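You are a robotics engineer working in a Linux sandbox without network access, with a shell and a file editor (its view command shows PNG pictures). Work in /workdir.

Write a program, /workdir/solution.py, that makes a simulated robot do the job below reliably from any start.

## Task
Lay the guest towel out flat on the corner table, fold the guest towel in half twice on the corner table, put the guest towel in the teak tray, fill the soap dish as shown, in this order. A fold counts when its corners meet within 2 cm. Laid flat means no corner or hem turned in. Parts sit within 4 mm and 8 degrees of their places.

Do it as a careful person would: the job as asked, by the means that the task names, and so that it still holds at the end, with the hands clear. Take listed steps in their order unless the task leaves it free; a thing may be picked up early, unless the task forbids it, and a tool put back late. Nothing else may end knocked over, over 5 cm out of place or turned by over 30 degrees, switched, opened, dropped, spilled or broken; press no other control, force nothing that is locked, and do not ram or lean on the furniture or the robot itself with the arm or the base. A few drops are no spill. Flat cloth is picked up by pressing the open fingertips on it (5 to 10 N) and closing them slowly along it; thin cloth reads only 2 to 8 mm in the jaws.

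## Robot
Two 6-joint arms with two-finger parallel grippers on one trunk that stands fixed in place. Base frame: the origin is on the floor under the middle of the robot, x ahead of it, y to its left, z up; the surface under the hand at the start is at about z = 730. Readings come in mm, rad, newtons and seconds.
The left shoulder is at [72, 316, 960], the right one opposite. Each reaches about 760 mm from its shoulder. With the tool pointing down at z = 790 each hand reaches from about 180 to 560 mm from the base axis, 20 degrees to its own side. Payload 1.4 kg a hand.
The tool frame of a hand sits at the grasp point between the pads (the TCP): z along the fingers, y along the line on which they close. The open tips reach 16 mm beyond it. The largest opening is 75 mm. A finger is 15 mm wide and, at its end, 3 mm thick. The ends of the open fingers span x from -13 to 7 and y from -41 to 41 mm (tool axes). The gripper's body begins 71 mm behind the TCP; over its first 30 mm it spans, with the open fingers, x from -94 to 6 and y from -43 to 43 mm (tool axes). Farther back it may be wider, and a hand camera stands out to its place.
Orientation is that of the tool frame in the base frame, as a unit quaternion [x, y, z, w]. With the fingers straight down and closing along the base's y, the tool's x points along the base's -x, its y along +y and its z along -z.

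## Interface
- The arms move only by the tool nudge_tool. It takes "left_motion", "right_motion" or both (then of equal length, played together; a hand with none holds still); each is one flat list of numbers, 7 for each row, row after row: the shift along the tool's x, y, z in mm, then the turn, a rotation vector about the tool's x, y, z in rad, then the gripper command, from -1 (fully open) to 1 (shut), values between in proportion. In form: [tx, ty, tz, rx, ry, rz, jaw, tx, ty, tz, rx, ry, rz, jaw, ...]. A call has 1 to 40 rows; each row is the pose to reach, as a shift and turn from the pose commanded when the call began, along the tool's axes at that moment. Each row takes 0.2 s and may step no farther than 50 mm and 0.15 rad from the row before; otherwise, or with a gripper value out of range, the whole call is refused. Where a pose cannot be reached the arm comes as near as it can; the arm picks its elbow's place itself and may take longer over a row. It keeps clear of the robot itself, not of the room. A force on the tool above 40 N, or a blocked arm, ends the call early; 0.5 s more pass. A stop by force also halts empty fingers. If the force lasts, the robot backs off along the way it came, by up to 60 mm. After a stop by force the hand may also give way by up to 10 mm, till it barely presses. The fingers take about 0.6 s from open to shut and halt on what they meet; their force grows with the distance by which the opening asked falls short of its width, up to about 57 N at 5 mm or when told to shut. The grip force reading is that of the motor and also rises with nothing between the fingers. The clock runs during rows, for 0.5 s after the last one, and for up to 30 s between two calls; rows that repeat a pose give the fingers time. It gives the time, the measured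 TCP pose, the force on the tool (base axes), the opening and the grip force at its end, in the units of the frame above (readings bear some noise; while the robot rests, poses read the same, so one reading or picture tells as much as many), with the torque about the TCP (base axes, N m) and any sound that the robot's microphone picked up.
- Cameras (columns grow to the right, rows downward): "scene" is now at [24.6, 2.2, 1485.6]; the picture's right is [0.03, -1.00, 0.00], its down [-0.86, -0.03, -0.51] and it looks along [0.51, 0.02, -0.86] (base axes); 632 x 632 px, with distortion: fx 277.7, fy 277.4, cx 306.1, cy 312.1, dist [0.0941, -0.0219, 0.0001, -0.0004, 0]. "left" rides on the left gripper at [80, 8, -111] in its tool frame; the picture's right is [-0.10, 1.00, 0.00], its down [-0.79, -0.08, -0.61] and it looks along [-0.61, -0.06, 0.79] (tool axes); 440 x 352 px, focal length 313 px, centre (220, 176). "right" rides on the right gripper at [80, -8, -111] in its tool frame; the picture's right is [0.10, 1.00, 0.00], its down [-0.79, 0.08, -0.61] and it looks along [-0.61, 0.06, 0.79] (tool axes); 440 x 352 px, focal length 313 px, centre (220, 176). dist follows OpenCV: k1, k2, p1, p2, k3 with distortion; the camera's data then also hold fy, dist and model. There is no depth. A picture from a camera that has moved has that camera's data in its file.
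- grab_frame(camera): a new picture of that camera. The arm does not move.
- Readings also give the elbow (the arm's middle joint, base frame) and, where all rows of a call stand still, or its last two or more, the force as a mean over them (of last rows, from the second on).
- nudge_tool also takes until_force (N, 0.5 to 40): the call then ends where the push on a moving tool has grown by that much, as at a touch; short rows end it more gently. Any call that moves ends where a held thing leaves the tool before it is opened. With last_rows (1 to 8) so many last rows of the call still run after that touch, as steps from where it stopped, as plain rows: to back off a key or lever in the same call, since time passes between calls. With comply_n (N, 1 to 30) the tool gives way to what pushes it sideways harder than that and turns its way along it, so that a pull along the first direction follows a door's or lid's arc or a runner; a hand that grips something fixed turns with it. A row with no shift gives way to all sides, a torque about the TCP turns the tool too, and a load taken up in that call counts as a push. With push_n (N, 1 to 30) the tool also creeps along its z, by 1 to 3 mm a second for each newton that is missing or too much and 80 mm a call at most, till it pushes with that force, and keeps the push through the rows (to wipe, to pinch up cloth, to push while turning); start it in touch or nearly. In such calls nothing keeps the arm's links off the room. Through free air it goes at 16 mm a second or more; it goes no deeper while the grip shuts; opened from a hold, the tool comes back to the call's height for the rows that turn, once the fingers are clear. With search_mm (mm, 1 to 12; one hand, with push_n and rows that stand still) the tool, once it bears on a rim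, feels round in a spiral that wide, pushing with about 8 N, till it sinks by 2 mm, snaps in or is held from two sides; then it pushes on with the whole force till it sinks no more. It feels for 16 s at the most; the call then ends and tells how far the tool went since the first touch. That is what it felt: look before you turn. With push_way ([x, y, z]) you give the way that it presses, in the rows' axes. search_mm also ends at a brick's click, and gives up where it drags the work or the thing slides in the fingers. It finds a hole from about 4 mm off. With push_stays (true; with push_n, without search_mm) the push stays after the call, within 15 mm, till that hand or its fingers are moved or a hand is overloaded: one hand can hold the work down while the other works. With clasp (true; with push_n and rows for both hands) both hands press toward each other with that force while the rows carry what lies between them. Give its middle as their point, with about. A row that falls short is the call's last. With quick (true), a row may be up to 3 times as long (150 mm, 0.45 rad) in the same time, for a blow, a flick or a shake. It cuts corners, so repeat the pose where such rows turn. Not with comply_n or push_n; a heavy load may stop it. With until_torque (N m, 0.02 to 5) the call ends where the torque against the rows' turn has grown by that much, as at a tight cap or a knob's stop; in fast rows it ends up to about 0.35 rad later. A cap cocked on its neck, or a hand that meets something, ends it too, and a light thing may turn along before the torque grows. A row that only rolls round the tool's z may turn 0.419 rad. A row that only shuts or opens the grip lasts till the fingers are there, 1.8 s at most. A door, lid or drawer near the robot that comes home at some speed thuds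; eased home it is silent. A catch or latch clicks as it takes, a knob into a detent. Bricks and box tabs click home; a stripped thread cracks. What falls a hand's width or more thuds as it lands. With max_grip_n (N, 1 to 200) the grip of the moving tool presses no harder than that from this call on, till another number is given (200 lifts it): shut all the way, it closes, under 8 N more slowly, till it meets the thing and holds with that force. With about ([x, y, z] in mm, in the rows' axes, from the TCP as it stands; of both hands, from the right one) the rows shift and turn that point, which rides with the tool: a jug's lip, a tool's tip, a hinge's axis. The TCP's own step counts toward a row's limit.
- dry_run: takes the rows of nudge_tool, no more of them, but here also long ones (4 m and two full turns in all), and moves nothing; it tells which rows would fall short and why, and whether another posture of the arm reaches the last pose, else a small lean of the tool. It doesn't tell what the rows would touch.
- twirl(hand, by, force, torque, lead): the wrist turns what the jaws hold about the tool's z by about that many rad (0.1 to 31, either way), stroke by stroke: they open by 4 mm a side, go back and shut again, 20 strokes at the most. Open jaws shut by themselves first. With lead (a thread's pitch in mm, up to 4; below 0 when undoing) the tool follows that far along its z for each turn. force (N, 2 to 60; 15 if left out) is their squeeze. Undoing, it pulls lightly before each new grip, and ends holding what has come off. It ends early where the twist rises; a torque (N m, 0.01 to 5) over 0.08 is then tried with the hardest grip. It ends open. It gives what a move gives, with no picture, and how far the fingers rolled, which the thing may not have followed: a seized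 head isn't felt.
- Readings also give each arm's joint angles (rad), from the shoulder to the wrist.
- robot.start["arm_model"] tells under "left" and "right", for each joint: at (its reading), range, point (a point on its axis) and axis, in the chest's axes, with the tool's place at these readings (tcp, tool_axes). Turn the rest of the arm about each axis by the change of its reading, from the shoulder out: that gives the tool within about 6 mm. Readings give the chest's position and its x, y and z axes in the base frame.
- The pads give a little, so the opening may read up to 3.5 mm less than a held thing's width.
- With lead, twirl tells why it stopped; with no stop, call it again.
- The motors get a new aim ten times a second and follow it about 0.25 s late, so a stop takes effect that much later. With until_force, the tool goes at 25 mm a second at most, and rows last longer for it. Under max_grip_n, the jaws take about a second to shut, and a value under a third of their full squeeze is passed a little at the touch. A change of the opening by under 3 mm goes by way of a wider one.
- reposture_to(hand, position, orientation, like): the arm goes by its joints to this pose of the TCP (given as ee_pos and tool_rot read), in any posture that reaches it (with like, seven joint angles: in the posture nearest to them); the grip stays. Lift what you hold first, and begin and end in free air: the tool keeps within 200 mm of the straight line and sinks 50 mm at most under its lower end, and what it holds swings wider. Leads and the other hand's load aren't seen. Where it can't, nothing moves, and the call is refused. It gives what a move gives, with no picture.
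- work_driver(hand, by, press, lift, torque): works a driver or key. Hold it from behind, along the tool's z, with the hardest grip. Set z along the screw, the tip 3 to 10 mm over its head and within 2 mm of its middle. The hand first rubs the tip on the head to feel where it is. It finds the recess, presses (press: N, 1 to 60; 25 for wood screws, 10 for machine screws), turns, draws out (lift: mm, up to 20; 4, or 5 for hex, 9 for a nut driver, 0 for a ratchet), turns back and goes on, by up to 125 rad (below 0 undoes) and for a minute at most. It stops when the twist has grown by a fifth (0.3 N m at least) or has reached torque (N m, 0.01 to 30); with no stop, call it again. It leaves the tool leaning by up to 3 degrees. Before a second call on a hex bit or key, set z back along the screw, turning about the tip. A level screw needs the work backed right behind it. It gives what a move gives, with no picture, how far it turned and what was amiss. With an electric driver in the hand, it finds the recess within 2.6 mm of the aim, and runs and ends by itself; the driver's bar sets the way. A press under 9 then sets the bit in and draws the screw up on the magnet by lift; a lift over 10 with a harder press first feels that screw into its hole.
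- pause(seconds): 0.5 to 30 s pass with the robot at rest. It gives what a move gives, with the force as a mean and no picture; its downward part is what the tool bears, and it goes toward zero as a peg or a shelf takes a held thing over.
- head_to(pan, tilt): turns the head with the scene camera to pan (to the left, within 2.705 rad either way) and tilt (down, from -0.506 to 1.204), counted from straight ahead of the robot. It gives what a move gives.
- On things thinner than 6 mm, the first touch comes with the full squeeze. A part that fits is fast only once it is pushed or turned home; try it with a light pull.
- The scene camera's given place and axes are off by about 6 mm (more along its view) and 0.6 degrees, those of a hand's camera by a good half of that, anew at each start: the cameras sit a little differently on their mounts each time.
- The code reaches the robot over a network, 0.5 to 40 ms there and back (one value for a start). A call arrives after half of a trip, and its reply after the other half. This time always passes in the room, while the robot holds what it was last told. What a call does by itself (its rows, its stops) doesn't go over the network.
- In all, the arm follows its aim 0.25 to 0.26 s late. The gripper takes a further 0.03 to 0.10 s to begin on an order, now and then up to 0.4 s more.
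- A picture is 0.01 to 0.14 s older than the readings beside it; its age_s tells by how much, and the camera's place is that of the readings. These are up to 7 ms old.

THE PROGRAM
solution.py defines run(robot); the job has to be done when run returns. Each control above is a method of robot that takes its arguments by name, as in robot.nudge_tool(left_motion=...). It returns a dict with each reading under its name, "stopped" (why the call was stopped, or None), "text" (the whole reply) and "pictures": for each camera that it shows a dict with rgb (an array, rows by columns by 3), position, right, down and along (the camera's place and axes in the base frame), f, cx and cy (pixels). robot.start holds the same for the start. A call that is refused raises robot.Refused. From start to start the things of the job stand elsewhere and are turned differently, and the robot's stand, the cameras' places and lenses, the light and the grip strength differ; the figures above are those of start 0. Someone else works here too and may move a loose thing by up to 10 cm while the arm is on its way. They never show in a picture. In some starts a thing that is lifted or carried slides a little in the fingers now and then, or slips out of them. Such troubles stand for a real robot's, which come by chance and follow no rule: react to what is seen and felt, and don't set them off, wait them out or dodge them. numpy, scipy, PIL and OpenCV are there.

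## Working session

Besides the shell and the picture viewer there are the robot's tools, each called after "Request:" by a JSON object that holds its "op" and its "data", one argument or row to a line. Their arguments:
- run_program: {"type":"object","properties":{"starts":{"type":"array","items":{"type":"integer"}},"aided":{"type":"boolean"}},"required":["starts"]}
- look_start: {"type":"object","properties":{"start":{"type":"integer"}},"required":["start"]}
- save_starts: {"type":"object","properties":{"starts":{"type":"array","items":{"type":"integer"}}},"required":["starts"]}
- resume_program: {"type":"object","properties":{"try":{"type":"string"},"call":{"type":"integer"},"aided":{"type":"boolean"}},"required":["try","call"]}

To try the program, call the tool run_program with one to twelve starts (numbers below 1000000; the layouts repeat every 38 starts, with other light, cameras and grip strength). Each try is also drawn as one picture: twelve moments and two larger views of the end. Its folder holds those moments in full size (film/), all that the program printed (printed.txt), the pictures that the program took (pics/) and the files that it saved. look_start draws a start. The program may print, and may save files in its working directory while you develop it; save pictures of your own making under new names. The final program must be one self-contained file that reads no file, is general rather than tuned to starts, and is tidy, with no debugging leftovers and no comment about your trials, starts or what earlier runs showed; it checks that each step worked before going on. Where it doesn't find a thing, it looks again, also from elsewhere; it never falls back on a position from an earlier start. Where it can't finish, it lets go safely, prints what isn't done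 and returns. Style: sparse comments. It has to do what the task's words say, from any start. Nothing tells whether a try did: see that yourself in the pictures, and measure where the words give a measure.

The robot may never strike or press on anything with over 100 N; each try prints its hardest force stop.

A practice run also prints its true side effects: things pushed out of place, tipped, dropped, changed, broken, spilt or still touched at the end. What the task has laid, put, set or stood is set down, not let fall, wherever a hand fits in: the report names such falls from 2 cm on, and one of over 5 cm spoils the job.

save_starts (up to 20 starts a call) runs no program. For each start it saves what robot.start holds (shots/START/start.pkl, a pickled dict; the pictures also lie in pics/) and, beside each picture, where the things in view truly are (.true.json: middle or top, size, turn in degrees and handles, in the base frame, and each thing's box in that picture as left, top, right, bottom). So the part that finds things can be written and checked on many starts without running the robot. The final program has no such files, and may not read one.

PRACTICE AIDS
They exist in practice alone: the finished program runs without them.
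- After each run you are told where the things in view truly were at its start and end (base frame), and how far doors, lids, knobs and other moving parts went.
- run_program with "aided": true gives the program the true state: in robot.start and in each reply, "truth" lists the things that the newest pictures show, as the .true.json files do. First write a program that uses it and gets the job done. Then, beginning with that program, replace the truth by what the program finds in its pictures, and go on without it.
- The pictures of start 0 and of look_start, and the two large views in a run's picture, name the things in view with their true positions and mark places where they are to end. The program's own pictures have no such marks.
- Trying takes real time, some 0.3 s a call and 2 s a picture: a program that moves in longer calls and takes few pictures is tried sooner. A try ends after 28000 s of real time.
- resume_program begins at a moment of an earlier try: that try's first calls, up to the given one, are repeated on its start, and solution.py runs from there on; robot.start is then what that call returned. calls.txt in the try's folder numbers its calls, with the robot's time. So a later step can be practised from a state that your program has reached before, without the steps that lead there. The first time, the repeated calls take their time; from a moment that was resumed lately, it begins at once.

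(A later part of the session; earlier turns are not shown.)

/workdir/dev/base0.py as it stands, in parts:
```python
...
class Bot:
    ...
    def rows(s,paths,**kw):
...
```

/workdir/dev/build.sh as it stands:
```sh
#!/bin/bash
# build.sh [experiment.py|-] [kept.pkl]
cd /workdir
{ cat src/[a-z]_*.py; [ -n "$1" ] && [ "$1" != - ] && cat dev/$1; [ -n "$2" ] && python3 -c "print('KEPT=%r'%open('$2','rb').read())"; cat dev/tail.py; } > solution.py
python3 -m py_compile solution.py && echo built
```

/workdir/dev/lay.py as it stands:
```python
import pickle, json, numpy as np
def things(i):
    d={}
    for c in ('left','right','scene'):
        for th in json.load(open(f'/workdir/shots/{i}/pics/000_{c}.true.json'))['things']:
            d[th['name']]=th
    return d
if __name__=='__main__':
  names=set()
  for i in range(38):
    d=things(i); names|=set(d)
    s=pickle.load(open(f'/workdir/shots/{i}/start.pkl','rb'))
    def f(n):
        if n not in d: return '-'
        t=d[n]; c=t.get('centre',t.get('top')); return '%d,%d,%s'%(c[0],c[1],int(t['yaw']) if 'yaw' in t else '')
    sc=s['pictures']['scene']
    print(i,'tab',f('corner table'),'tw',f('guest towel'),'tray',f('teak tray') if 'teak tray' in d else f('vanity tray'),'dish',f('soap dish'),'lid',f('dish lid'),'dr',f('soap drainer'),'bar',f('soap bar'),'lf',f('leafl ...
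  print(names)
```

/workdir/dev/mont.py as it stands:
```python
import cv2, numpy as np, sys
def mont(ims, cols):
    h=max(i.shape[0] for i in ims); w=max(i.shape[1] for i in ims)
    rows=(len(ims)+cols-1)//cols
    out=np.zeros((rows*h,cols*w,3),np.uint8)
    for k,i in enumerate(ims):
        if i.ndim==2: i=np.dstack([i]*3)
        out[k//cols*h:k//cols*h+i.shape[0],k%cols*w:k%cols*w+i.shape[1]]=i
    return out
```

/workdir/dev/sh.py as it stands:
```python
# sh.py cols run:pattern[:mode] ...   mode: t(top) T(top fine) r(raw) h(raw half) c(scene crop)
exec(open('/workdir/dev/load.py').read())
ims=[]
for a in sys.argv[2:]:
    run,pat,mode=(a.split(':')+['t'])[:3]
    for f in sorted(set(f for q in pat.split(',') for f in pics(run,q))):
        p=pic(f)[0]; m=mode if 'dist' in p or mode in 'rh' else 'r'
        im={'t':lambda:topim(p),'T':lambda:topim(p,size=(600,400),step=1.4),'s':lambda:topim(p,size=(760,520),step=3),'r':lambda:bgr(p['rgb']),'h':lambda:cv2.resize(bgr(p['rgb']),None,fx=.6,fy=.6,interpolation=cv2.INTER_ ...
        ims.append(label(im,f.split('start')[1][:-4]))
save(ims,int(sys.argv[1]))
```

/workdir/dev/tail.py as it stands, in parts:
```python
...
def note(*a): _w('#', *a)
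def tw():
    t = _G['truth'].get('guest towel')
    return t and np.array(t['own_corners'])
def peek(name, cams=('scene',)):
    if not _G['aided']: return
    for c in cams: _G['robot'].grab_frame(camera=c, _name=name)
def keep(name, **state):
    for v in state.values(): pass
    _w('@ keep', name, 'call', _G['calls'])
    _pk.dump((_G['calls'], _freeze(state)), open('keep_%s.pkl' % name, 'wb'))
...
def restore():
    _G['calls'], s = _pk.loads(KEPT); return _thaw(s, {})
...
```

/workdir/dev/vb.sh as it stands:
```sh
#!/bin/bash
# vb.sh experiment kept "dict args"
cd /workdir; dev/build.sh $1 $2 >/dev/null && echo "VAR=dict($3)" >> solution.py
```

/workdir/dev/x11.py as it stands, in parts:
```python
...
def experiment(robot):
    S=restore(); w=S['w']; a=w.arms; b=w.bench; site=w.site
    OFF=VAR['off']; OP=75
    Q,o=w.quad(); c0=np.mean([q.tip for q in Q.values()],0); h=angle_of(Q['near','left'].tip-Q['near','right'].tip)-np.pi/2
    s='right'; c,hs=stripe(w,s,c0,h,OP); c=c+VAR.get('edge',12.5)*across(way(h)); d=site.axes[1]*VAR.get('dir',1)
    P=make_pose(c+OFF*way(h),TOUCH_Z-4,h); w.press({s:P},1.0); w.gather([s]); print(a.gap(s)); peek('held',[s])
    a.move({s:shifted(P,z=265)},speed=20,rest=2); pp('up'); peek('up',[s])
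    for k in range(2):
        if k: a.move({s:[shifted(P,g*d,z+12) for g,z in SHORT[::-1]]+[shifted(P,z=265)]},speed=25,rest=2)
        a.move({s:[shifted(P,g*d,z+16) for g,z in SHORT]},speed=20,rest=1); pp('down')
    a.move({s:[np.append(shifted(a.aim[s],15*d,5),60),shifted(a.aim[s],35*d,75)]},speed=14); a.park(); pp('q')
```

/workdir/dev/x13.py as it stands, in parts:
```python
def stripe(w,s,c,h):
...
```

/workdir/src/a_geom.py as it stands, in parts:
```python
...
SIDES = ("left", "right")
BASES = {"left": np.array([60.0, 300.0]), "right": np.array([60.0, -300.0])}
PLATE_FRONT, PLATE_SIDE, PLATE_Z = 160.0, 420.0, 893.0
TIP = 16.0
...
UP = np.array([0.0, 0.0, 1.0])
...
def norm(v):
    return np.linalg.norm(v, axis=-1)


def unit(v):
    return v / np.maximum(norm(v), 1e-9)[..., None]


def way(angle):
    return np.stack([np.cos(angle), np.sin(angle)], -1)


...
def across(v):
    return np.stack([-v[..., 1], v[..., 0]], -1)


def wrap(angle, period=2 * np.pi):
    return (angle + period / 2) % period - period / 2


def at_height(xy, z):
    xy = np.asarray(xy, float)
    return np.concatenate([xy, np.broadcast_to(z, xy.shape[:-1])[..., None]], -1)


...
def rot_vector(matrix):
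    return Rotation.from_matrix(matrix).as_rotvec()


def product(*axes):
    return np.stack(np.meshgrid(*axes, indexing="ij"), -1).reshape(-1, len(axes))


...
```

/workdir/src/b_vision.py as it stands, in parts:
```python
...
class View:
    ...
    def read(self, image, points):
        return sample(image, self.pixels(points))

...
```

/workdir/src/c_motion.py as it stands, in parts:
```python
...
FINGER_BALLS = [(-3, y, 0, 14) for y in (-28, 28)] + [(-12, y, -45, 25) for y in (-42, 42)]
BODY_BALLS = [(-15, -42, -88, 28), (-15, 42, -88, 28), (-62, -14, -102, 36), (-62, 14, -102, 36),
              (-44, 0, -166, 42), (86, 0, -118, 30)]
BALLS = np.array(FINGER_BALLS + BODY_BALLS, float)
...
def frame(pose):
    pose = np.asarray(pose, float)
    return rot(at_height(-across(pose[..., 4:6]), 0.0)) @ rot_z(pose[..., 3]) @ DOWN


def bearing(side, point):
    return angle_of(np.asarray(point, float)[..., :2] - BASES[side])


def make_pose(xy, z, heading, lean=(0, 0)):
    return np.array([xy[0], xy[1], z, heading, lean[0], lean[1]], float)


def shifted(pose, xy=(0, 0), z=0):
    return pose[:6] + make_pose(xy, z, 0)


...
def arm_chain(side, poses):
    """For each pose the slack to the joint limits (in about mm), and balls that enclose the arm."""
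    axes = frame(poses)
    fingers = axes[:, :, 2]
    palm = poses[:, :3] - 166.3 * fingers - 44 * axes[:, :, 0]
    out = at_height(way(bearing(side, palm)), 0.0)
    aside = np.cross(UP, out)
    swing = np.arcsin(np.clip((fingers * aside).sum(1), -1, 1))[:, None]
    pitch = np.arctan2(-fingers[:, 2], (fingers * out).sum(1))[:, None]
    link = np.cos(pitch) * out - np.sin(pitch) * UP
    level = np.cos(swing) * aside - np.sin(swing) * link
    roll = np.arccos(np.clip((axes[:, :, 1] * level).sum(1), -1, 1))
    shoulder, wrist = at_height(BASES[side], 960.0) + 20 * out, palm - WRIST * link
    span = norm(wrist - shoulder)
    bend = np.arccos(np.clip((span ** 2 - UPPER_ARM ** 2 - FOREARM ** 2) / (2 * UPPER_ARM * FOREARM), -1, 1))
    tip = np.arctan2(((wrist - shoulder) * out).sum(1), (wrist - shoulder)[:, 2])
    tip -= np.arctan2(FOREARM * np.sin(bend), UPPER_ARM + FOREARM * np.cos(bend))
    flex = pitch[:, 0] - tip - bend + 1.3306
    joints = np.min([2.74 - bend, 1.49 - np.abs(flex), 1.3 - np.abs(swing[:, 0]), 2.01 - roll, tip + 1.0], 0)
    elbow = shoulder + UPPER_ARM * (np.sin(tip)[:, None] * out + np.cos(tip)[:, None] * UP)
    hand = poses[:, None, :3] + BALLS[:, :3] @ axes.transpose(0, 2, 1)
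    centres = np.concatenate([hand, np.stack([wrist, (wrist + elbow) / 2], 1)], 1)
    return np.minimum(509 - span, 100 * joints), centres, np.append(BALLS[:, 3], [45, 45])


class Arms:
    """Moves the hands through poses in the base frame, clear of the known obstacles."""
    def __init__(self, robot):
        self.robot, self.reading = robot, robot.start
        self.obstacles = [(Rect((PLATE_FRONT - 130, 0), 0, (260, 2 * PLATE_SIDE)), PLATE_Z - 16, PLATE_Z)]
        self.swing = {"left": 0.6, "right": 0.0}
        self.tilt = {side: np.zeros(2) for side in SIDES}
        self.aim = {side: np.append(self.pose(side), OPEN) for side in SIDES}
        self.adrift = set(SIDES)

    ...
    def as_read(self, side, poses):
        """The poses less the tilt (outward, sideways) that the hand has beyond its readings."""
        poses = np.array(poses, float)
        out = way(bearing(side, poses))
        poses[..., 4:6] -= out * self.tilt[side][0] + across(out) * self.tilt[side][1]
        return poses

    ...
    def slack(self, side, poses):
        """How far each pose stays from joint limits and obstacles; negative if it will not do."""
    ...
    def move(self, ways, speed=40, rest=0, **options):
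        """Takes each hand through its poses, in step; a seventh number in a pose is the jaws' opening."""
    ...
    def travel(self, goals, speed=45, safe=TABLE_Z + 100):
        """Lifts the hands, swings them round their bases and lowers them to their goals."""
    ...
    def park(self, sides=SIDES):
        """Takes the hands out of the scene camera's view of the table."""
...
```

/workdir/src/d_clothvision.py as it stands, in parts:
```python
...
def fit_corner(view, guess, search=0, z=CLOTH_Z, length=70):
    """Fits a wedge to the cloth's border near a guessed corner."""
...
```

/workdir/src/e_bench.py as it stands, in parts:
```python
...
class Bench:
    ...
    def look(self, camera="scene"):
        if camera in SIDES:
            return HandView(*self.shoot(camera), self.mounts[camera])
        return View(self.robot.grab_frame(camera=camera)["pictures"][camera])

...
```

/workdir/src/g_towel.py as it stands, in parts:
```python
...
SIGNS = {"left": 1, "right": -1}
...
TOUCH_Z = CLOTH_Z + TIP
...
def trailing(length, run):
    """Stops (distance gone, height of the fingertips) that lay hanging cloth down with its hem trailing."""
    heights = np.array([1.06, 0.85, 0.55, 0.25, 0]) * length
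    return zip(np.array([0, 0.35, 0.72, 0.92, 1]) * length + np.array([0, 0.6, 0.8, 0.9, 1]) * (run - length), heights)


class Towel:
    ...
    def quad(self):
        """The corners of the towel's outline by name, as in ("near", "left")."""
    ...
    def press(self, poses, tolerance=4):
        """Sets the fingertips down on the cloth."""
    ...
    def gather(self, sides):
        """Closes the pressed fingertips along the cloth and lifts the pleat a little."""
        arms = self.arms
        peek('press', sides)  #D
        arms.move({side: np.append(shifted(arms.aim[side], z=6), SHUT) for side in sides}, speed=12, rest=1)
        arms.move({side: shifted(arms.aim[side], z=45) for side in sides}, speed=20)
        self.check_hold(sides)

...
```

Request:
{"op": "run_program", "data": {
  "starts": [17],
  "aided": true
}}

```text
start 17: the program ran to its end; ended at 19 s after 61 calls; force stops 0; side effects: none; picture: runs/037_start17/film.png
truly, at the start (base frame, mm): guest towel middle [376.0, 196.0, 753.0], its own corners [[378.0, 302.0, 733.0], [349.0, 139.0, 733.0], [409.0, 27.0, 733.0], [420.0, 320.0, 733.0]], 23% lying open; corner table top [495.0, 80.0, 730.0], turned -90.0 degrees; vanity tray top [439.0, -254.0, 736.0], turned -74.0 degrees; soap drainer middle [289.0, 532.0, 741.0], turned 136.0 degrees; soap bar middle [341.0, 408.0, 740.0], turned -4.0 degrees; dish lid middle [541.0, 511.0, 756.0], turned -94.0 degrees; soap dish middle [432.0, 470.0, 738.0], turned -90.0 degrees; teak tray middle [439.0, -254.0, 744.0], turned -74.0 degrees
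truly, at the end (base frame, mm): guest towel middle [376.0, 196.0, 753.0], its own corners [[378.0, 302.0, 733.0], [349.0, 139.0, 733.0], [409.0, 27.0, 733.0], [420.0, 320.0, 733.0]], 23% lying open; corner table top [495.0, 80.0, 730.0], turned -90.0 degrees; vanity tray top [439.0, -254.0, 736.0], turned -74.0 degrees; soap drainer middle [289.0, 532.0, 741.0], turned 136.0 degrees; soap bar middle [341.0, 408.0, 740.0], turned -4.0 degrees; dish lid middle [541.0, 511.0, 756.0], turned -94.0 degrees; soap dish middle [432.0, 470.0, 738.0], turned -90.0 degrees; teak tray middle [439.0, -254.0, 744.0], turned -74.0 degrees; leaflet middle [692.0, 410.0, 863.0], turned -90.0 degrees
0 158(-42) 186(-44) 226(-9) 134(-42) 186(-32) 230(3) 186(15) 182(0) 226(-5)?
-20 138(-44) 182(-49) 222(-13)? 134(-24)? 182(-14) 230(15) 182(19) 174(-7) 226(-7)?
20 154(-47) 174(-48) 222(-13)? 142(-47) 178(-44) 226(0) 178(0) 182(-1) 230(-4)
-45 134(-28)? 178(-29) 222(0)? 134(-23)? 174(-26) 198(-12) 170(16) 162(-31)? 226(7)?
45 174(-15) 162(-38)? 222(0)? 138(-49) 162(-50) 210(-9) 158(-13) 174(-25) 246(23)
-90 134(-23)? 162(-42)? 222(-7)? 134(-3)? 134(0) 162(4) 134(-1)? 162(-40)? 226(26)?
calls 7 sim 19.1 real 40
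```

```bash
cd /workdir; head -4 runs/037*/log.txt | cut -c1-900; grep -c . runs/037*/calls.txt; sed -n 4,6p runs/037*/calls.txt | cut -c1-300
```

```text
1 t4  l n14 [329.4 380.1 960.7] [90  0  0] F [ 0 -1  0] g 60.2 r n14 [330.8   0.5 960.9] [90  0  0] F [-2 -3 -2] g 60.5
2 t5  r n1 [330.8   0.5 960.9] [90  0  0] F [-1 -2 -1] g 60.5
# left hand would fall short: row 34, 35, 36, 37, 38, 39, 40 (row 34: the arm would meet the other arm; short by 5.0 mm and 0.0 rad; no clear posture reaches the last pose from here; it does with the tool turned by [-0.367, -0.367, 0.0] rad about the base axes)
# left hand would fall short: row 40 (row 40: the arm would meet the other arm; short by 4.0 mm and 0.0 rad; no clear posture reaches the last pose from here; it does with the tool turned by [-0.244, -0.105, 0.0] rad about the base axes)
61
4 4.7 s dry_run
5 4.7 s dry_run
6 4.7 s dry_run
```

```bash
cd /workdir/dev; cat > x15.py <<'E'
import re
def experiment(robot):
    a=Arms(robot); out=[]; rng=np.random.default_rng(0); a.park()
    def probe(s,P):
        ax=frame(a.aim[s]); rows=np.hstack([(P[:,:3]-a.aim[s][:3])@ax,rot_vector(ax.T@frame(P)),np.full((len(P),1),-.6)])
        t=robot._r.dry_run(**{s+'_motion':rows.ravel().tolist()})['text']; m=re.search(r'\(row (\d+): ([^;]*);',t)
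        return (int(m.group(1))-1,m.group(2)) if m else (len(P)-1,'none')
    a.travel({'right':make_pose((380,30),900,0)})
    for h in (0,1.57):
      for z in (750,790,850,900):
        row=[]
        for lean in (-.3,0,.2,.4,.6):
            X=np.linspace(350,155,40); k,why=probe('right',np.array([make_pose((x,30 if h==0 else -130),z,h,(lean,0)) for x in X])); row.append('%d%s'%(X[k],why[-2:]))
        print(h,z,*row)
    for n in range(24):
        a.park(['left']); h=rng.uniform(-.6,1.6)
        N=make_pose((rng.uniform(290,380),rng.uniform(-120,60)),rng.uniform(880,980),h,rng.uniform(-.2,.2,2)); a.travel({'right':N}); N=a.aim['right'][:6]
        a.travel({'left':make_pose((450,330),920,0)}); got=0
        for t in range(400):
            ang=rng.uniform(-.1,1.6); hf=rng.uniform(-1.7,.9); z=N[2]+rng.uniform(-30,30); lean=rng.uniform(-.1,.6)*way(hf)+rng.uniform(-.15,.15,2)
            P=np.array([make_pose(N[:2]+d*way(ang),z,hf,lean) for d in np.linspace(290,95,40)]); P=P[arm_chain('left',P)[0]>3]
            if len(P)<25: continue
            k,why=probe('left',P); out.append((N,P,k,why)); got+=1
            if got>=12: break
    _pk.dump(out,open('probe.pkl','wb'))
E
./build.sh x15.py
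```

```text
built
```

Request:
{"op": "run_program", "data": {
  "starts": [17],
  "aided": true
}}

```text
start 17: the program ran to its end; ended at 267 s after 403 calls; force stops 0; side effects: none; picture: runs/038_start17/film.png
truly, at the start (base frame, mm): guest towel middle [376.0, 196.0, 753.0], its own corners [[378.0, 302.0, 733.0], [349.0, 139.0, 733.0], [409.0, 27.0, 733.0], [420.0, 320.0, 733.0]], 23% lying open; corner table top [495.0, 80.0, 730.0], turned -90.0 degrees; vanity tray top [439.0, -254.0, 736.0], turned -74.0 degrees; soap drainer middle [289.0, 532.0, 741.0], turned 136.0 degrees; soap bar middle [341.0, 408.0, 740.0], turned -4.0 degrees; dish lid middle [541.0, 511.0, 756.0], turned -94.0 degrees; soap dish middle [432.0, 470.0, 738.0], turned -90.0 degrees; teak tray middle [439.0, -254.0, 744.0], turned -74.0 degrees
truly, at the end (base frame, mm): guest towel middle [376.0, 196.0, 753.0], its own corners [[378.0, 302.0, 733.0], [349.0, 139.0, 733.0], [409.0, 27.0, 733.0], [420.0, 320.0, 733.0]], 23% lying open; corner table top [495.0, 80.0, 730.0], turned -90.0 degrees; vanity tray top [439.0, -254.0, 736.0], turned -74.0 degrees; soap drainer middle [289.0, 532.0, 741.0], turned 136.0 degrees; soap bar middle [341.0, 408.0, 740.0], turned -4.0 degrees; dish lid middle [541.0, 511.0, 756.0], turned -94.0 degrees; soap dish middle [432.0, 470.0, 738.0], turned -90.0 degrees; leaflet middle [692.0, 410.0, 863.0], turned -90.0 degrees; teak tray middle [439.0, -254.0, 744.0], turned -74.0 degrees
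0 750 155dy 250dy 280dy 300dy 310dy
0 790 165dy 165dy 180dy 290dy 315dy
0 850 350r) 165dy 170dy 170dy 170dy
0 900 350r) 155ne 155ne 155ne 155ne
1.57 750 205dy 225dy 235dy 235dy 265dy
1.57 790 200dy 225dy 235dy 245dy 250dy
1.57 850 200dy 205dy 210dy 220dy 240dy
1.57 900 155ne 155ne 155ne 155ne 155ne
calls 75 sim 267.1 real 406
```

```bash
cd /workdir/dev; grep -c '!!' ../runs/038*/log.txt; cat > t_guard.py <<'E'
exec(open('load.py').read())
from collections import Counter
D=pickle.load(open('../runs/038_start17/probe.pkl','rb')); print(Counter(d[3] for d in D))
def frames(side,P):
    _,C,_=arm_chain(side,P); wrist=C[:,-2]; elbow=2*C[:,-1]-wrist; ax=frame(P); palm=P[:,:3]-166.3*ax[:,:,2]-44*ax[:,:,0]
    out=at_height(way(bearing(side,palm)),0.); aside=np.cross(UP,out); link=unit(palm-wrist); fore=unit(wrist-elbow)
    return P[:,:3],ax,palm,wrist,link,np.cross(link,aside),fore,np.cross(fore,aside)
def balls(F,p):
    t,ax,palm,wrist,link,ln,fore,fn=F
    H=np.array([(80,0,-111),(p[1],0,p[2]),(-44,0,-125),(-12,42,-50),(-12,-42,-50),(-3,28,0),(-3,-28,0),(p[14],p[15],-86),(p[14],-p[15],-86)]); R=[p[0],p[3],p[4],p[13],p[13],14,14,p[16],p[16]]
    C=[*(t[:,None]+H@ax.transpose(0,2,1)).transpose(1,0,2),palm,palm+p[6]*ln+p[17]*link,wrist,wrist-60*fore+p[10]*fn,wrist-120*fore+2*p[10]*fn,wrist+p[11]*ln+p[18]*link]
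    return np.stack(C,1),np.array(R+[p[5],p[7],p[8],p[9],p[9],p[12]])
hit=[d for d in D if 'other' in d[3] and d[2]>0]; free=[(d[0],d[1][k]) for d in D for k in range(max(d[2]-12,0),d[2]-1,3)]
FH=frames('left',np.array([d[1][d[2]] for d in hit])),frames('right',np.array([d[0] for d in hit]))
FF=frames('left',np.array([d[1] for d in free])),frames('right',np.array([d[0] for d in free]))
def gap(F,p,arg=False):
    (A,r),(B,_)=balls(F[0],p),balls(F[1],p); G=(norm(A[:,:,None]-B[:,None])-r[:,None]-r).reshape(len(A),-1)
    return [tuple(sorted(divmod(int(k),len(r)))) for k in G.argmin(1)] if arg else G.min(1)
def old(L,N):
    _,A,r=arm_chain('left',L); _,B,_=arm_chain('right',N); return (norm(A[:,:,None]-B[:,None])-r[:,None]-r).min((1,2))
print(len(hit),'old',np.percentile(old(np.array([d[1][d[2]] for d in hit]),np.array([d[0] for d in hit])),[0,10,50,90,100]))
p0=np.array([15,-70,-86,20,32,35,45,35,35,30,10,40,25,15,-15,30,20,0,20.]); rng=np.random.default_rng(0); res=[]
for k in range(12):
    r=least_squares(lambda p:np.r_[gap(FH,p),np.minimum(gap(FF,p),0),.1*(p-p0)],p0+rng.normal(0,7,len(p0)),loss='soft_l1',f_scale=3); res.append((r.cost,r.x))
c,p=min(res,key=lambda r:r[0]); print(c,p); print(np.percentile(gap(FH,p),[0,10,50,90,100]),Counter(gap(FH,p,True)))
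E
python3 t_guard.py
```

```text
0
Counter({'the arm would meet the other arm': 261, 'none': 27})
260 old [-55.7 -18.5   6.6  29.1  50.4]
1262.1827547359173 [  3.7 -88.5 -95.6  16.1  28.5  32.   67.9  30.5  52.2  33.5   8.2  64.4  31.3  12.6 -76.   56.   -0.6   5.7  52.9]
[-10.1  -4.2   0.1   5.5  15.9] Counter({(10, 14): 53, (11, 14): 53, (10, 10): 40, (9, 10): 29, (9, 14): 23, (14, 14): 12, (1, 10): 11, (8, 10): 10, (2, 10): 10, (10, 11): 8, (1, 8): 3, (0, 2): 2, (7, 10): 1, (0, 10): 1, (12, 14): 1, (13, 14): 1, (1, 7): 1, (3, 4): 1})
```

```bash
cd /workdir; python3 - <<'E'
p='src/c_motion.py'; s=open(p).read()
s=s.replace('''BODY_BALLS = [(-15, -42, -88, 28), (-15, 42, -88, 28), (-62, -14, -102, 36), (-62, 14, -102, 36),
              (-44, 0, -166, 42), (86, 0, -118, 30)]''','''BODY_BALLS = [(-15, -42, -88, 28), (-15, 42, -88, 28), (-72, -18, -90, 28), (-72, 18, -90, 28),
              (-44, 0, -125, 32), (-44, 0, -166, 34), (82, 0, -113, 22)]''')
s=s.replace('''    centres = np.concatenate([hand, np.stack([wrist, (wrist + elbow) / 2], 1)], 1)
    return np.minimum(509 - span, 100 * joints), centres, np.append(BALLS[:, 3], [45, 45])''','''    motor = palm - 8 * link + 66 * np.cross(link, aside)
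    centres = np.concatenate([hand, np.stack([motor, wrist, (2 * wrist + elbow) / 3], 1)], 1)
    return np.minimum(509 - span, 100 * joints), centres, np.append(BALLS[:, 3], [37, 52, 42])''')
s=s.replace("PLATE_Z - 16, PLATE_Z)]","0, PLATE_Z)]")
open(p,'w').write(s)
p='src/a_geom.py'; s=open(p).read()
s=s.replace("160.0, 420.0, 893.0","168.0, 440.0, 866.0"); open(p,'w').write(s)
E
cd dev; cat > t_pair3.py <<'E'
exec(open('load.py').read())
D=pickle.load(open('../runs/038_start17/probe.pkl','rb')); hit=[d for d in D if 'other' in d[3] and d[2]>0]
_,A,r=arm_chain('left',np.array([d[1][d[2]] for d in hit])); _,B,_=arm_chain('right',np.array([d[0] for d in hit])); print(np.percentile((norm(A[:,:,None]-B[:,None])-r[:,None]-r).min((1,2)),[0,10,50,90,100]))
class R: start=pickle.load(open('../shots/17/start.pkl','rb'))
a=Arms(R); a.tilt={s:np.array([-.03,0]) for s in SIDES}
def pair(tips,h,cant=.1):
    O={}
    for s,t in tips.items():
        ah,asd=product(np.arange(-.7,.91,.05),np.linspace(-cant,cant,5)).T; hd=np.full(len(ah),bearing(s,t)+wrap(h[s]-bearing(s,t)))
        P=np.column_stack([np.zeros((len(ah),3)),hd,way(hd)*ah[:,None]+across(way(hd))*asd[:,None]]); P[:,:3]=t-TIP*frame(P)[:,:,2]
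        O[s]=np.c_[ah,asd],ah**2+4*asd**2+.1*np.maximum(3-a.slack(s,P),0),arm_chain(s,a.as_read(s,P))
    (P,u,(_,A,r)),(Q,v,(_,B,_))=O.values()
    c=u[:,None]+v+.1*np.maximum(14-(norm(A[:,None,:,None]-B[None,:,None])-r[:,None]-r).min((2,3)),0)
    i,j=np.unravel_index(c.argmin(),c.shape); return '%.2f(%.2f,%.2f)'%(c[i,j],P[i,0],Q[j,0])
if __name__=='__main__':
  for span in (256,212):
    for deg in (0,20):
      for xn in (265,295,345):
        h=np.radians(deg); print(span,deg,xn,*[pair({'left':np.r_[np.array([xn,y-span/2*np.sin(h)])+span*way(h),745],'right':np.array([xn,y-span/2*np.sin(h),745])},{s:h for s in SIDES}) for y in (0,50,120,200,280,365)])
E
python3 t_pair3.py
```

```text
[-38.7 -19.3  -6.8   1.2  17.5]
256 0 265 0.14(0.20,-0.15) 0.05(0.15,-0.15) 0.02(0.05,-0.15) 1.09(0.00,-0.05) 5.30(0.00,0.25) 10.63(0.00,0.90)
256 0 295 0.13(0.35,0.00) 0.07(0.25,0.00) 0.02(0.15,0.00) 0.67(0.10,0.10) 4.32(0.05,0.50) 10.77(0.05,0.90)
256 0 345 0.41(0.50,0.30) 0.24(0.40,0.20) 0.13(0.30,0.05) 0.23(0.25,0.35) 3.02(0.25,0.90) 11.43(0.25,0.90)
256 20 265 0.02(0.10,-0.10) 0.01(0.00,-0.10) 0.01(0.00,-0.10) 0.29(0.00,-0.05) 2.77(0.00,0.15) 5.98(0.00,0.45)
256 20 295 0.05(0.20,0.00) 0.02(0.10,0.00) 0.00(0.00,0.00) 0.01(0.00,0.10) 1.36(0.00,0.30) 4.21(0.05,0.65)
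256 20 345 0.20(0.40,0.00) 0.10(0.30,0.00) 0.05(0.20,0.00) 0.08(0.15,0.20) 0.31(0.15,0.50) 2.18(0.20,0.90)
212 0 265 1.60(0.00,-0.15) 0.32(-0.05,-0.15) 0.03(-0.10,-0.15) 1.10(-0.10,-0.05) 5.30(0.00,0.25) 10.63(0.00,0.90)
212 0 295 1.59(0.15,0.20) 0.38(0.05,0.10) 0.00(0.00,0.05) 0.66(0.00,0.10) 4.32(0.00,0.50) 10.77(0.00,0.90)
212 0 345 0.26(0.35,0.30) 0.18(0.30,0.30) 0.10(0.15,0.25) 0.17(0.10,0.35) 2.96(0.05,0.90) 11.37(0.10,0.90)
212 20 265 0.64(-0.05,-0.10) 0.11(-0.10,-0.15) 0.06(-0.10,-0.10) 0.30(-0.05,-0.05) 3.32(0.00,0.20) 6.13(0.00,0.50)
212 20 295 0.01(0.00,0.05) 0.00(-0.05,0.00) 0.00(-0.05,0.00) 0.02(0.00,0.10) 1.85(0.00,0.35) 4.51(0.00,0.70)
212 20 345 0.14(0.20,0.25) 0.08(0.15,0.20) 0.01(0.05,0.10) 0.05(0.00,0.20) 0.34(0.00,0.55) 2.87(0.05,0.90)
```

```bash
cd /workdir/dev; sed -n '1,9p' x13.py > x16.py; cat >> x16.py <<'E'

def pp(t):
    peek(t); K=tw(); note(K.tolist()); print(t,*(K[1:]-K[0]).astype(int),'max',int(norm((K[:,None]-K)[...,:2 if K[:,2].max()<765 else 3]).max()))
def pair(a,tips,h,cant=.1):
    O={}
    for s,t in tips.items():
        ah,asd=product(np.arange(-.7,.91,.05),np.linspace(-cant,cant,5 if cant<.2 else 15)).T; hd=np.full(len(ah),bearing(s,t)+np.clip(wrap(h[s]-bearing(s,t)),-1.85,1.85))
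        P=np.column_stack([np.zeros((len(ah),3)),hd,way(hd)*ah[:,None]+across(way(hd))*asd[:,None]]); P[:,:3]=t-TIP*frame(P)[:,:,2]
        c=ah**2+(4 if cant<.2 else 1)*asd**2+.1*np.maximum(3-a.slack(s,P),0); k=np.argsort(c)[:150]
        O[s]=P[k],c[k],arm_chain(s,a.as_read(s,P[k]))
    (P,u,(_,A,r)),(Q,v,(_,B,_))=O.values()
    c=u[:,None]+v+.1*np.maximum(12-(norm(A[:,None,:,None]-B[None,:,None])-r[:,None]-r).min((2,3)),0)
    i,j=np.unravel_index(c.argmin(),c.shape); note('pair %.2f'%c[i,j],P[i,:3],np.degrees(P[i,3:]),Q[j,:3],np.degrees(Q[j,3:]))
    return dict(zip(tips,(P[i],Q[j])))
def line(a,stops,span):
    W=[pair(a,{s:at_height(np.array([x,y])+SIGNS[s]*span/2*way(h),735+z) for s in SIDES},{s:h for s in SIDES},.7) for x,y,z,h in stops]
    return {s:[p[s] for p in W] for s in SIDES}
def letgo(a,d):
    a.move({s:[np.append(shifted(a.aim[s],15*d,5),60),shifted(a.aim[s],35*d,75)] for s in SIDES},speed=14)
    a.move({s:shifted(a.aim[s],(20,SIGNS[s]*70),40) for s in SIDES}); a.park()
def fold1(w):
    a=w.arms; site=w.site; H={s:0 for s in SIDES}; h=0
    E={'left':np.array([526.,30]),'right':np.array([284.,30])}; far,near=E
    P=pair(a,{s:at_height(e,733.) for s,e in E.items()},H,.05)
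    a.travel({s:np.append(shifted(P[s],(5,SIGNS[s]*10),28),56) for s in P})
    for s,e,k in zip(list(P),E.values(),(-25,45)):
        c,hs=stripe(w,s,e+k*way(h),h); P[s]=shifted(P[s],c-k*way(hs)+12.5*across(way(h))-e)
    w.press(P,1.5); w.gather(SIDES); print([a.gap(s) for s in SIDES]); peek('held',SIDES)
    y=110; T=np.pi/2
    a.move(line(a,[(405,60,120,.1),(410,80,250,.5),(450,100,260,1),(480,y,250,T)],246),speed=20,rest=3); pp('up')
    a.move(line(a,[(480-g,y,z,T) for g,z in trailing(225,230)],246),speed=20,rest=1); pp('down')
    letgo(a,np.array([-.5,0])); pp('half'); keep('half',w=w)
def fold2(w):
    a=w.arms; OP=VAR.get('op',75); H={s:0 for s in SIDES}
    Q,o=w.quad(); note([(k,q.tip) for k,q in Q.items()])
    E={'left':(Q['far','left'].tip+Q['far','right'].tip)/2-[22,0],'right':(Q['near','left'].tip+Q['near','right'].tip)/2+[15,0]}
    P=pair(a,{s:at_height(e,729.) for s,e in E.items()},H,.05)
    a.travel({s:np.append(shifted(P[s],(5,SIGNS[s]*80),36),OP) for s in P})
    for s,k in (('left','far'),('right','near')):
        c=fit_corner(w.bench.look(s),Q[k,s],27,z=736); note(s,c.tip-Q[k,s].tip,c.fit); P[s]=shifted(P[s],c.tip-Q[k,s].tip)
    w.press(P,1.5); w.gather(SIDES); print([a.gap(s) for s in SIDES]); peek('held',SIDES)
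    span=norm(E['left']-E['right'])-3; T=np.pi/2; y=100
    a.move(line(a,[(380,y,100,0),(390,y,160,.5),(400,y,160,1)],span),speed=20)
    for run in VAR.get('runs',(170,100,135)):
        a.move(line(a,[(430,y,160,T)],span),speed=20,rest=3); pp('up'); peek('up',['right'])
        a.move(line(a,[(430-g,y,z+10,T) for g,z in trailing(125,run)],span),speed=15,rest=1); pp('down%d'%run)
    letgo(a,np.array([-1,0])); pp('q'); keep('q',w=w)
def experiment(robot):
    w=restore()['w']; w.arms.obstacles[0]=Arms(robot).obstacles[0]
    if VAR.get('f1'): fold1(w)
    fold2(w)
E
./vb.sh x16.py runs/020_start17/keep_flat.pkl "f1=1"
```

```text
(no output)
```

Request:
{"op": "resume_program", "data": {
  "try": "020_start17",
  "call": 72,
  "aided": true
}}

```text
start 17: the program ran to its end; ended at 140 s after 2 calls; force stops 0; side effects: none; picture: runs/039_start17/film.png
truly, at the start (base frame, mm): guest towel middle [376.0, 196.0, 753.0], its own corners [[378.0, 302.0, 733.0], [349.0, 139.0, 733.0], [409.0, 27.0, 733.0], [420.0, 320.0, 733.0]], 23% lying open; corner table top [495.0, 80.0, 730.0], turned -90.0 degrees; vanity tray top [439.0, -254.0, 736.0], turned -74.0 degrees; soap drainer middle [289.0, 532.0, 741.0], turned 136.0 degrees; soap bar middle [341.0, 408.0, 740.0], turned -4.0 degrees; dish lid middle [541.0, 511.0, 756.0], turned -94.0 degrees; soap dish middle [432.0, 470.0, 738.0], turned -90.0 degrees; teak tray middle [439.0, -254.0, 744.0], turned -74.0 degrees
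truly, at the end (base frame, mm): guest towel middle [404.0, 34.0, 734.0], its own corners [[268.0, 284.0, 733.0], [266.0, -211.0, 742.0], [551.0, -212.0, 733.0], [483.0, 272.0, 734.0]], 94% lying open; corner table top [495.0, 80.0, 730.0], turned -90.0 degrees; soap drainer middle [289.0, 532.0, 741.0], turned 136.0 degrees; soap bar middle [341.0, 408.0, 740.0], turned -4.0 degrees; dish lid middle [541.0, 511.0, 756.0], turned -94.0 degrees; leaflet middle [692.0, 410.0, 863.0], turned -90.0 degrees; teak tray middle [439.0, -362.0, 744.0], turned -91.0 degrees
:
  File "solution.py", line 1193, in run
    try: _main(_G['robot'])
         ~~~~~^^^^^^^^^^^^^
  File "solution.py", line 1128, in experiment
    if VAR.get('f1'): fold1(w)
                      ~~~~~^^^
  File "solution.py", line 1105, in fold1
    c,hs=stripe(w,s,e+k*way(h),h); P[s]=shifted(P[s],c-k*way(hs)+12.5*across(way(h))-e)
    ^^^^
TypeError: cannot unpack non-iterable NoneType object

calls 74 sim 140.4 real 6
```

```bash
cd /workdir/dev; sed -i '10s/.*/    return c+across(way(h))*t[0],h+t[1]/' x16.py; ./vb.sh x16.py runs/020_start17/keep_flat.pkl "f1=1"
```

```text
(no output)
```

Request:
{"op": "resume_program", "data": {
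  "try": "020_start17",
  "call": 72,
  "aided": true
}}

```text
start 17: the program ran to its end; ended at 234 s after 57 calls; force stops 0; side effects: none; picture: runs/040_start17/film.png
truly, at the start (base frame, mm): guest towel middle [376.0, 196.0, 753.0], its own corners [[378.0, 302.0, 733.0], [349.0, 139.0, 733.0], [409.0, 27.0, 733.0], [420.0, 320.0, 733.0]], 23% lying open; corner table top [495.0, 80.0, 730.0], turned -90.0 degrees; vanity tray top [439.0, -254.0, 736.0], turned -74.0 degrees; soap drainer middle [289.0, 532.0, 741.0], turned 136.0 degrees; soap bar middle [341.0, 408.0, 740.0], turned -4.0 degrees; dish lid middle [541.0, 511.0, 756.0], turned -94.0 degrees; soap dish middle [432.0, 470.0, 738.0], turned -90.0 degrees; teak tray middle [439.0, -254.0, 744.0], turned -74.0 degrees
truly, at the end (base frame, mm): guest towel middle [360.0, 60.0, 749.0], its own corners [[487.0, 50.0, 743.0], [447.0, 125.0, 744.0], [332.0, 241.0, 733.0], [424.0, 151.0, 733.0]], 28% lying open; corner table top [495.0, 80.0, 730.0], turned -90.0 degrees; vanity tray top [439.0, -362.0, 736.0], turned -91.0 degrees; soap drainer middle [289.0, 532.0, 741.0], turned 136.0 degrees; soap bar middle [341.0, 408.0, 740.0], turned -4.0 degrees; dish lid middle [541.0, 511.0, 756.0], turned -94.0 degrees
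[3.8, 4.1]
up [25 11 -5] [ 11 306  -1] [ 10 280  -3] max 306
down [19 19 15] [ 14 310   0] [ -2 297   0] max 310
half [20 18 15] [ 20 309   0] [  4 296   0] max 309
[5.1, 7.6]
up [17 18 15] [ 30 236   0] [ 15 227   0] max 237
down170 [17 17 15] [ 29 235   0] [ 15 226   0] max 236
up [-19  40  27] [-40 137 101] [-77  87   0] max 174
down100 [-27  56  22] [-169  167    4] [-75 101   0] max 237
up [-44  50  26] [-59 147 107] [-89  78   0] max 191
down135 [-34  76  -4] [-150  194  -15] [-55 102 -15] max 245
q [-40  75   1] [-155  191  -10] [-63 101 -10] max 245
calls 129 sim 233.8 real 390
```

```bash
cd /workdir; grep -E '!!|pair|keep' runs/040*/log.txt | cut -c1-250|head -32;  python3 dev/sh.py 4 040:half,s_q:t 040:held:h 040:r_up:h
```

```text
# pair 0.24 [521.3  30.4 748.3] [ 0.  17.2 -1.4] [284.  30. 749.] [0. 0. 0.]
# pair 0.10 [523.9  75.1 870.4] [  5.7  12.5 -10.3] [282.6  47.7 871. ] [5.7 0.  0. ]
# pair 0.16 [ 512.9  141.6 1000. ] [28.6 18.3 -9.6] [ 300.7   18.5 1000.7] [28.6  4.8  9.1]
# pair 0.16 [ 512.1  205.4 1010.3] [57.3 16.  -6.9] [ 381.4   -6.8 1010.5] [57.3  7.7 12.1]
# pair 0.18 [ 476.8  233.  1000.7] [90.  11.5  0. ] [ 475.3  -16.1 1000. ] [90.  17.2 11.5]
# pair 0.15 [478.4 234.6 989.3] [90.   5.7 -5.7] [475.3 -16.1 988.5] [90.  17.2 11.5]
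# pair 0.01 [398.2 233.  942.2] [90. -0.  0.] [396.7 -13.  942.2] [90.   5.7  0. ]
# pair 0.00 [314.  233.  874.8] [90.  0.  0.] [314.  -13.  874.8] [90. -0.  0.]
# pair 0.00 [268.5 233.  807.2] [88.2  0.   0. ] [268.5 -13.  807.2] [90.  0.  0.]
# pair 0.00 [250. 233. 751.] [86.6  0.   0. ] [250. -13. 751.] [90.  0.  0.]
@ keep half call 93
# pair 0.02 [459.1 113.4 744.9] [ 0.  -5.7 -0. ] [270.8 106.4 744.9] [ 0.  -5.7 -1.4]
98 t178  l n7 [465.4 158.4 774.1] [ 0 -9  1] F [-3  1  0] g 74.5 r n7 [274.4  66.3 772.4] [ 0 -6 -2] F [-4 -6  1] g 73.2 !! None ['left hand out of reach, approached as far as the arm can: row 3 (row 3: the arm would meet the other arm; short by 6.0 
99 t178  l n1 [465.5 158.9 774.4] [ 0 -9  1] F [0 0 0] g 74.5 r n1 [275.1  66.1 772.8] [ 0 -6 -2] F [0 0 0] g 73.2 !! stopped in row 1 (left hand): the arm was blocked (hand on the other arm); the commanded pose is now the measured one ['left hand ou
100 t179  l n1 [465.7 159.2 774.4] [ 0 -9  1] F [0 1 1] g 74.5 r n1 [275.3  65.6 772.7] [ 0 -6 -2] F [ 0 -1  0] g 73.2 !! stopped in row 1 (left hand): the arm was blocked (arm near the other arm); the commanded pose is now the measured one ['left ha
# pair 0.05 [472.8 101.6 850.9] [-0.   0.  -5.7] [284.1 100.  850.7] [ 0.  11.5  0. ]
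# pair 0.04 [471.3 146.3 910.9] [28.6  0.2 -6.4] [306.5  54.4 910.8] [28.6  7.5  4.1]
# pair 0.03 [451.  179.4 910.9] [57.3 -3.1 -4.8] [348.6  19.9 910.8] [57.3  4.6  7.2]
108 t202  l n15 [464.8 155.2 783.8] [ 0 -9  0] F [ 3  0 -1] g 5.1 r n15 [278.4  73.8 790.2] [ 0 -2 -1] F [ 4  6 -2] g 7.6 !! None ['left hand out of reach, approached as far as the arm can: row 1 (row 1: the arm would meet the other arm; short by 7.0
# pair 0.03 [430.  194.4 910.9] [89.8 -0.  -5.7] [430.    4.9 910.8] [90.  -0.   8.6]
109 t203  l n17 [464.5 154.2 783.8] [ 0 -9  0] F [ 1 -1 -1] g 5.1 r n17 [286.6  70.7 799.6] [ 6 -2 -1] F [0 0 0] g 7.6 !! None ['left hand out of reach, approached as far as the arm can: row 1 (row 1: the arm would meet the other arm; short by 10.0 m
# pair 0.03 [430.  194.4 893.4] [89.8 -0.  -5.7] [430.    4.9 893.3] [90.  -0.   8.6]
# pair 0.02 [359.4 195.1 867.1] [86.3 -0.6 -8.6] [359.2   6.4 867.2] [90.   0.   2.9]
# pair 0.02 [304.3 195.1 829.6] [82.3 -1.2 -8.5] [304.    6.4 829.7] [90.   0.   2.9]
# pair 0.02 [274.9 195.1 792.1] [79.4 -1.6 -8.4] [274.5   6.4 792.2] [90.   0.   2.9]
# pair 0.02 [260.5 195.1 760.8] [77.8 -1.8 -8.4] [260.    6.4 761. ] [90.   0.   2.9]
112 t205  l n33 [464.7 153.9 786.3] [ 1 -9  0] F [ 5 -1 -1] g 5.1 r n33 [297.4  65.6 809.1] [11 -2  0] F [-5 -7  0] g 7.6 !! None ['left hand out of reach, approached as far as the arm can: row 1 (row 1: the arm would meet the other arm; short by 7.0
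# pair 0.03 [430.  194.4 910.9] [89.8 -0.  -5.7] [430.    4.9 910.8] [90.  -0.   8.6]
# pair 0.03 [430.  194.4 893.4] [89.8 -0.  -5.7] [430.    4.9 893.3] [90.  -0.   8.6]
# pair 0.02 [401.3 195.1 867.1] [88.6 -0.2 -8.6] [401.2   6.4 867.2] [90.   0.   2.9]
# pair 0.02 [360.2 195.1 829.6] [86.3 -0.6 -8.6] [360.    6.4 829.7] [90.   0.   2.9]
# pair 0.02 [337.7 195.1 792.1] [84.9 -0.8 -8.6] [337.5   6.4 792.2] [90.   0.   2.9]
```

View /workdir/v/s.png

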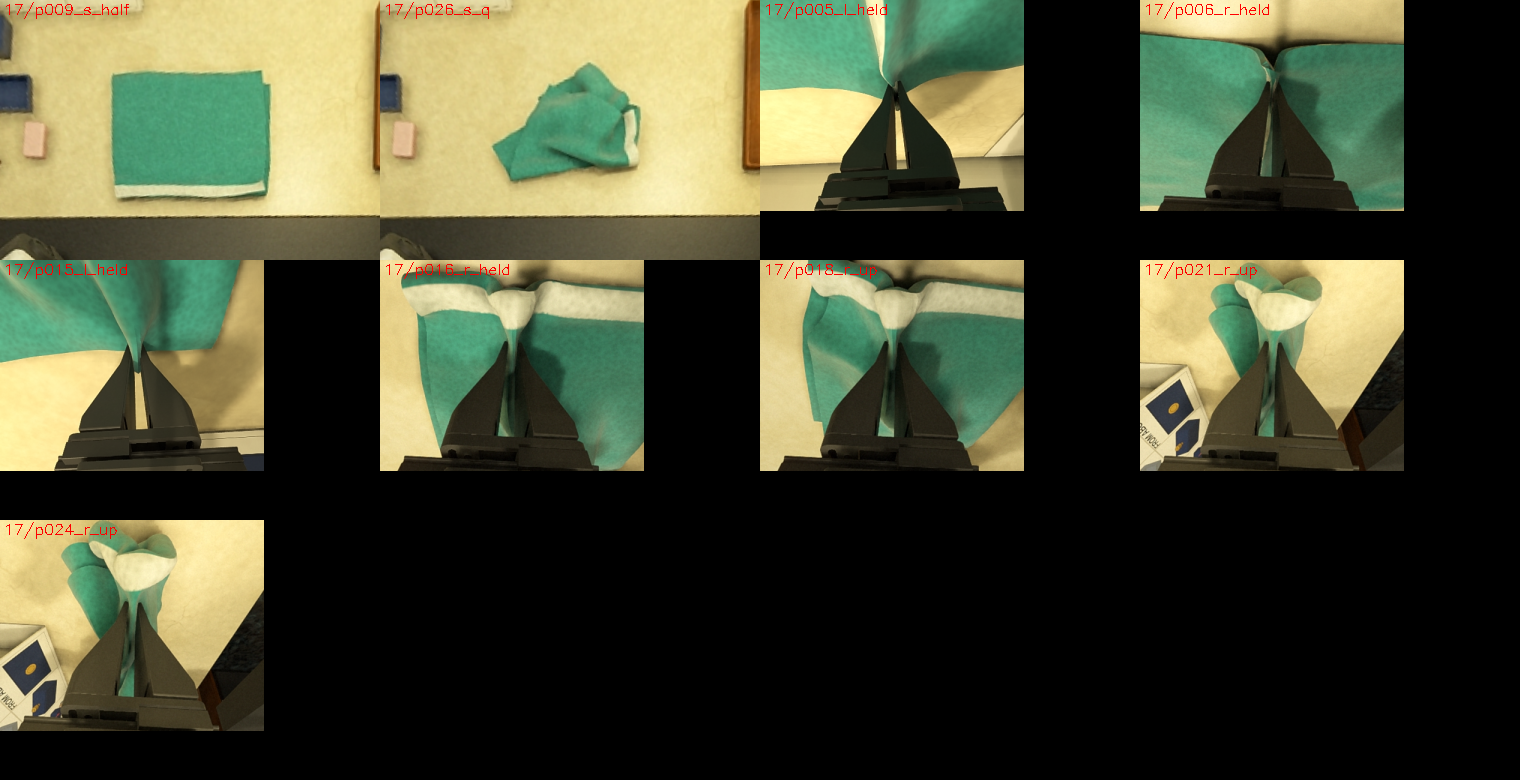

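```bash
cd /workdir/dev; sed -i "s/for k in range(2):/for k in range(3):/; s/a.park(); pp('q')/a.park(); pp('q'); keep('q',w=w)/; s/SHORT=\[(0,235).*/SHORT=[(0,240),(25,215),(75,160),(140,80),(200,0)]/" x11.py; ./vb.sh x11.py runs/020_start17/keep_half.pkl "off=0"
```

```text
(no output)
```

Request:
{"op": "resume_program", "data": {
  "try": "020_start17",
  "call": 100,
  "aided": true
}}

```text
start 17: the program ran to its end; ended at 219 s after 24 calls; force stops 0; side effects: none; picture: runs/041_start17/film.png
truly, at the start (base frame, mm): guest towel middle [376.0, 196.0, 753.0], its own corners [[378.0, 302.0, 733.0], [349.0, 139.0, 733.0], [409.0, 27.0, 733.0], [420.0, 320.0, 733.0]], 23% lying open; corner table top [495.0, 80.0, 730.0], turned -90.0 degrees; vanity tray top [439.0, -254.0, 736.0], turned -74.0 degrees; soap drainer middle [289.0, 532.0, 741.0], turned 136.0 degrees; soap bar middle [341.0, 408.0, 740.0], turned -4.0 degrees; dish lid middle [541.0, 511.0, 756.0], turned -94.0 degrees; soap dish middle [432.0, 470.0, 738.0], turned -90.0 degrees; teak tray middle [439.0, -254.0, 744.0], turned -74.0 degrees
truly, at the end (base frame, mm): guest towel middle [365.0, 170.0, 743.0], its own corners [[441.0, 58.0, 733.0], [366.0, 29.0, 733.0], [447.0, 47.0, 735.0], [443.0, 136.0, 733.0]], 28% lying open; corner table top [495.0, 80.0, 730.0], turned -90.0 degrees; vanity tray top [439.0, -362.0, 736.0], turned -91.0 degrees; soap drainer middle [289.0, 532.0, 741.0], turned 136.0 degrees; soap bar middle [341.0, 408.0, 740.0], turned -4.0 degrees; dish lid middle [541.0, 511.0, 756.0], turned -94.0 degrees
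7.8
up 3-0 [0. 7.] 2-1 [42. -9.] 1-0 [-48.  -1. -26.] max 62
down 3-0 [ 3. 20.] 2-1 [39. 12.] 1-0 [-49. -29.   0.] max 71
down 3-0 [ 7. 76.] 2-1 [59.  7.] 1-0 [-68. -25.   0.] max 125
down 3-0 [ 0. 78.] 2-1 [81. 20.] 1-0 [-75. -30.   0.] max 131
q 3-0 [ 2. 78.] 2-1 [81. 18.] 1-0 [-75. -29.   0.] max 131
calls 124 sim 218.7 real 139
```

```bash
cd /workdir/dev; ./vb.sh x11.py runs/020_start17/keep_half.pkl "off=20"
```

```text
(no output)
```

Request:
{"op": "resume_program", "data": {
  "try": "020_start17",
  "call": 100,
  "aided": true
}}

```text
start 17: the program ran to its end; ended at 219 s after 24 calls; force stops 0; side effects: none; picture: runs/042_start17/film.png
truly, at the start (base frame, mm): guest towel middle [376.0, 196.0, 753.0], its own corners [[378.0, 302.0, 733.0], [349.0, 139.0, 733.0], [409.0, 27.0, 733.0], [420.0, 320.0, 733.0]], 23% lying open; corner table top [495.0, 80.0, 730.0], turned -90.0 degrees; vanity tray top [439.0, -254.0, 736.0], turned -74.0 degrees; soap drainer middle [289.0, 532.0, 741.0], turned 136.0 degrees; soap bar middle [341.0, 408.0, 740.0], turned -4.0 degrees; dish lid middle [541.0, 511.0, 756.0], turned -94.0 degrees; soap dish middle [432.0, 470.0, 738.0], turned -90.0 degrees; teak tray middle [439.0, -254.0, 744.0], turned -74.0 degrees
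truly, at the end (base frame, mm): guest towel middle [396.0, 166.0, 744.0], its own corners [[486.0, 65.0, 733.0], [451.0, 42.0, 733.0], [495.0, 60.0, 737.0], [478.0, 82.0, 733.0]], 27% lying open; corner table top [495.0, 80.0, 730.0], turned -90.0 degrees; vanity tray top [439.0, -362.0, 736.0], turned -91.0 degrees; soap drainer middle [289.0, 532.0, 741.0], turned 136.0 degrees; soap bar middle [341.0, 408.0, 740.0], turned -4.0 degrees; dish lid middle [541.0, 511.0, 756.0], turned -94.0 degrees
8.9
up 3-0 [-10.   7.] 2-1 [ 32. -26.] 1-0 [-20.   3. -11.] max 46
down 3-0 [-11.  21.] 2-1 [30. -3.] 1-0 [-25. -20.   0.] max 46
down 3-0 [-11.  19.] 2-1 [39.  8.] 1-0 [-32. -22.   0.] max 46
down 3-0 [-6. 17.] 2-1 [43. 19.] 1-0 [-33. -24.   0.] max 49
q 3-0 [-8. 17.] 2-1 [44. 18.] 1-0 [-35. -23.   0.] max 48
calls 124 sim 218.6 real 184
```

```bash
cd /workdir/dev; sed -n '1,/^def fold1/p' x16.py | head -n -1 > x17.py; sed -n '/^def fold2/,/^def experiment/p' x13.py | head -n -1 >> x17.py; cat >> x17.py <<'E'
def spin(w):
    a=w.arms; c=np.array([368.,110]); 
    for k,(r,a0,a1) in enumerate(((115,105,55),(125,115,75))):
        c1=c+[8,-30]
        def at(s,f,z): 
            t=np.radians(a0+(a1-a0)*f); return make_pose(c+(c1-c)*f+SIGNS[s]*r*way(t),z,t-np.pi/2-SIGNS[s]*1.2)
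        a.travel({s:np.append(at(s,0,790),75) for s in SIDES})
        a.move({s:[at(s,f,TOUCH_Z-8) for f in np.linspace(0,1,5)] for s in SIDES},speed=12,rest=1)
        a.move({s:at(s,1,800) for s in SIDES},speed=20); c=c1
        a.park(); pp('spun')
    keep('spun',w=w)
def experiment(robot):
    w=restore()['w']
    if VAR.get('spin'): spin(w)
    fold2(w)
E
./vb.sh x17.py runs/040_start17/keep_half.pkl "spin=1"
```

```text
(no output)
```

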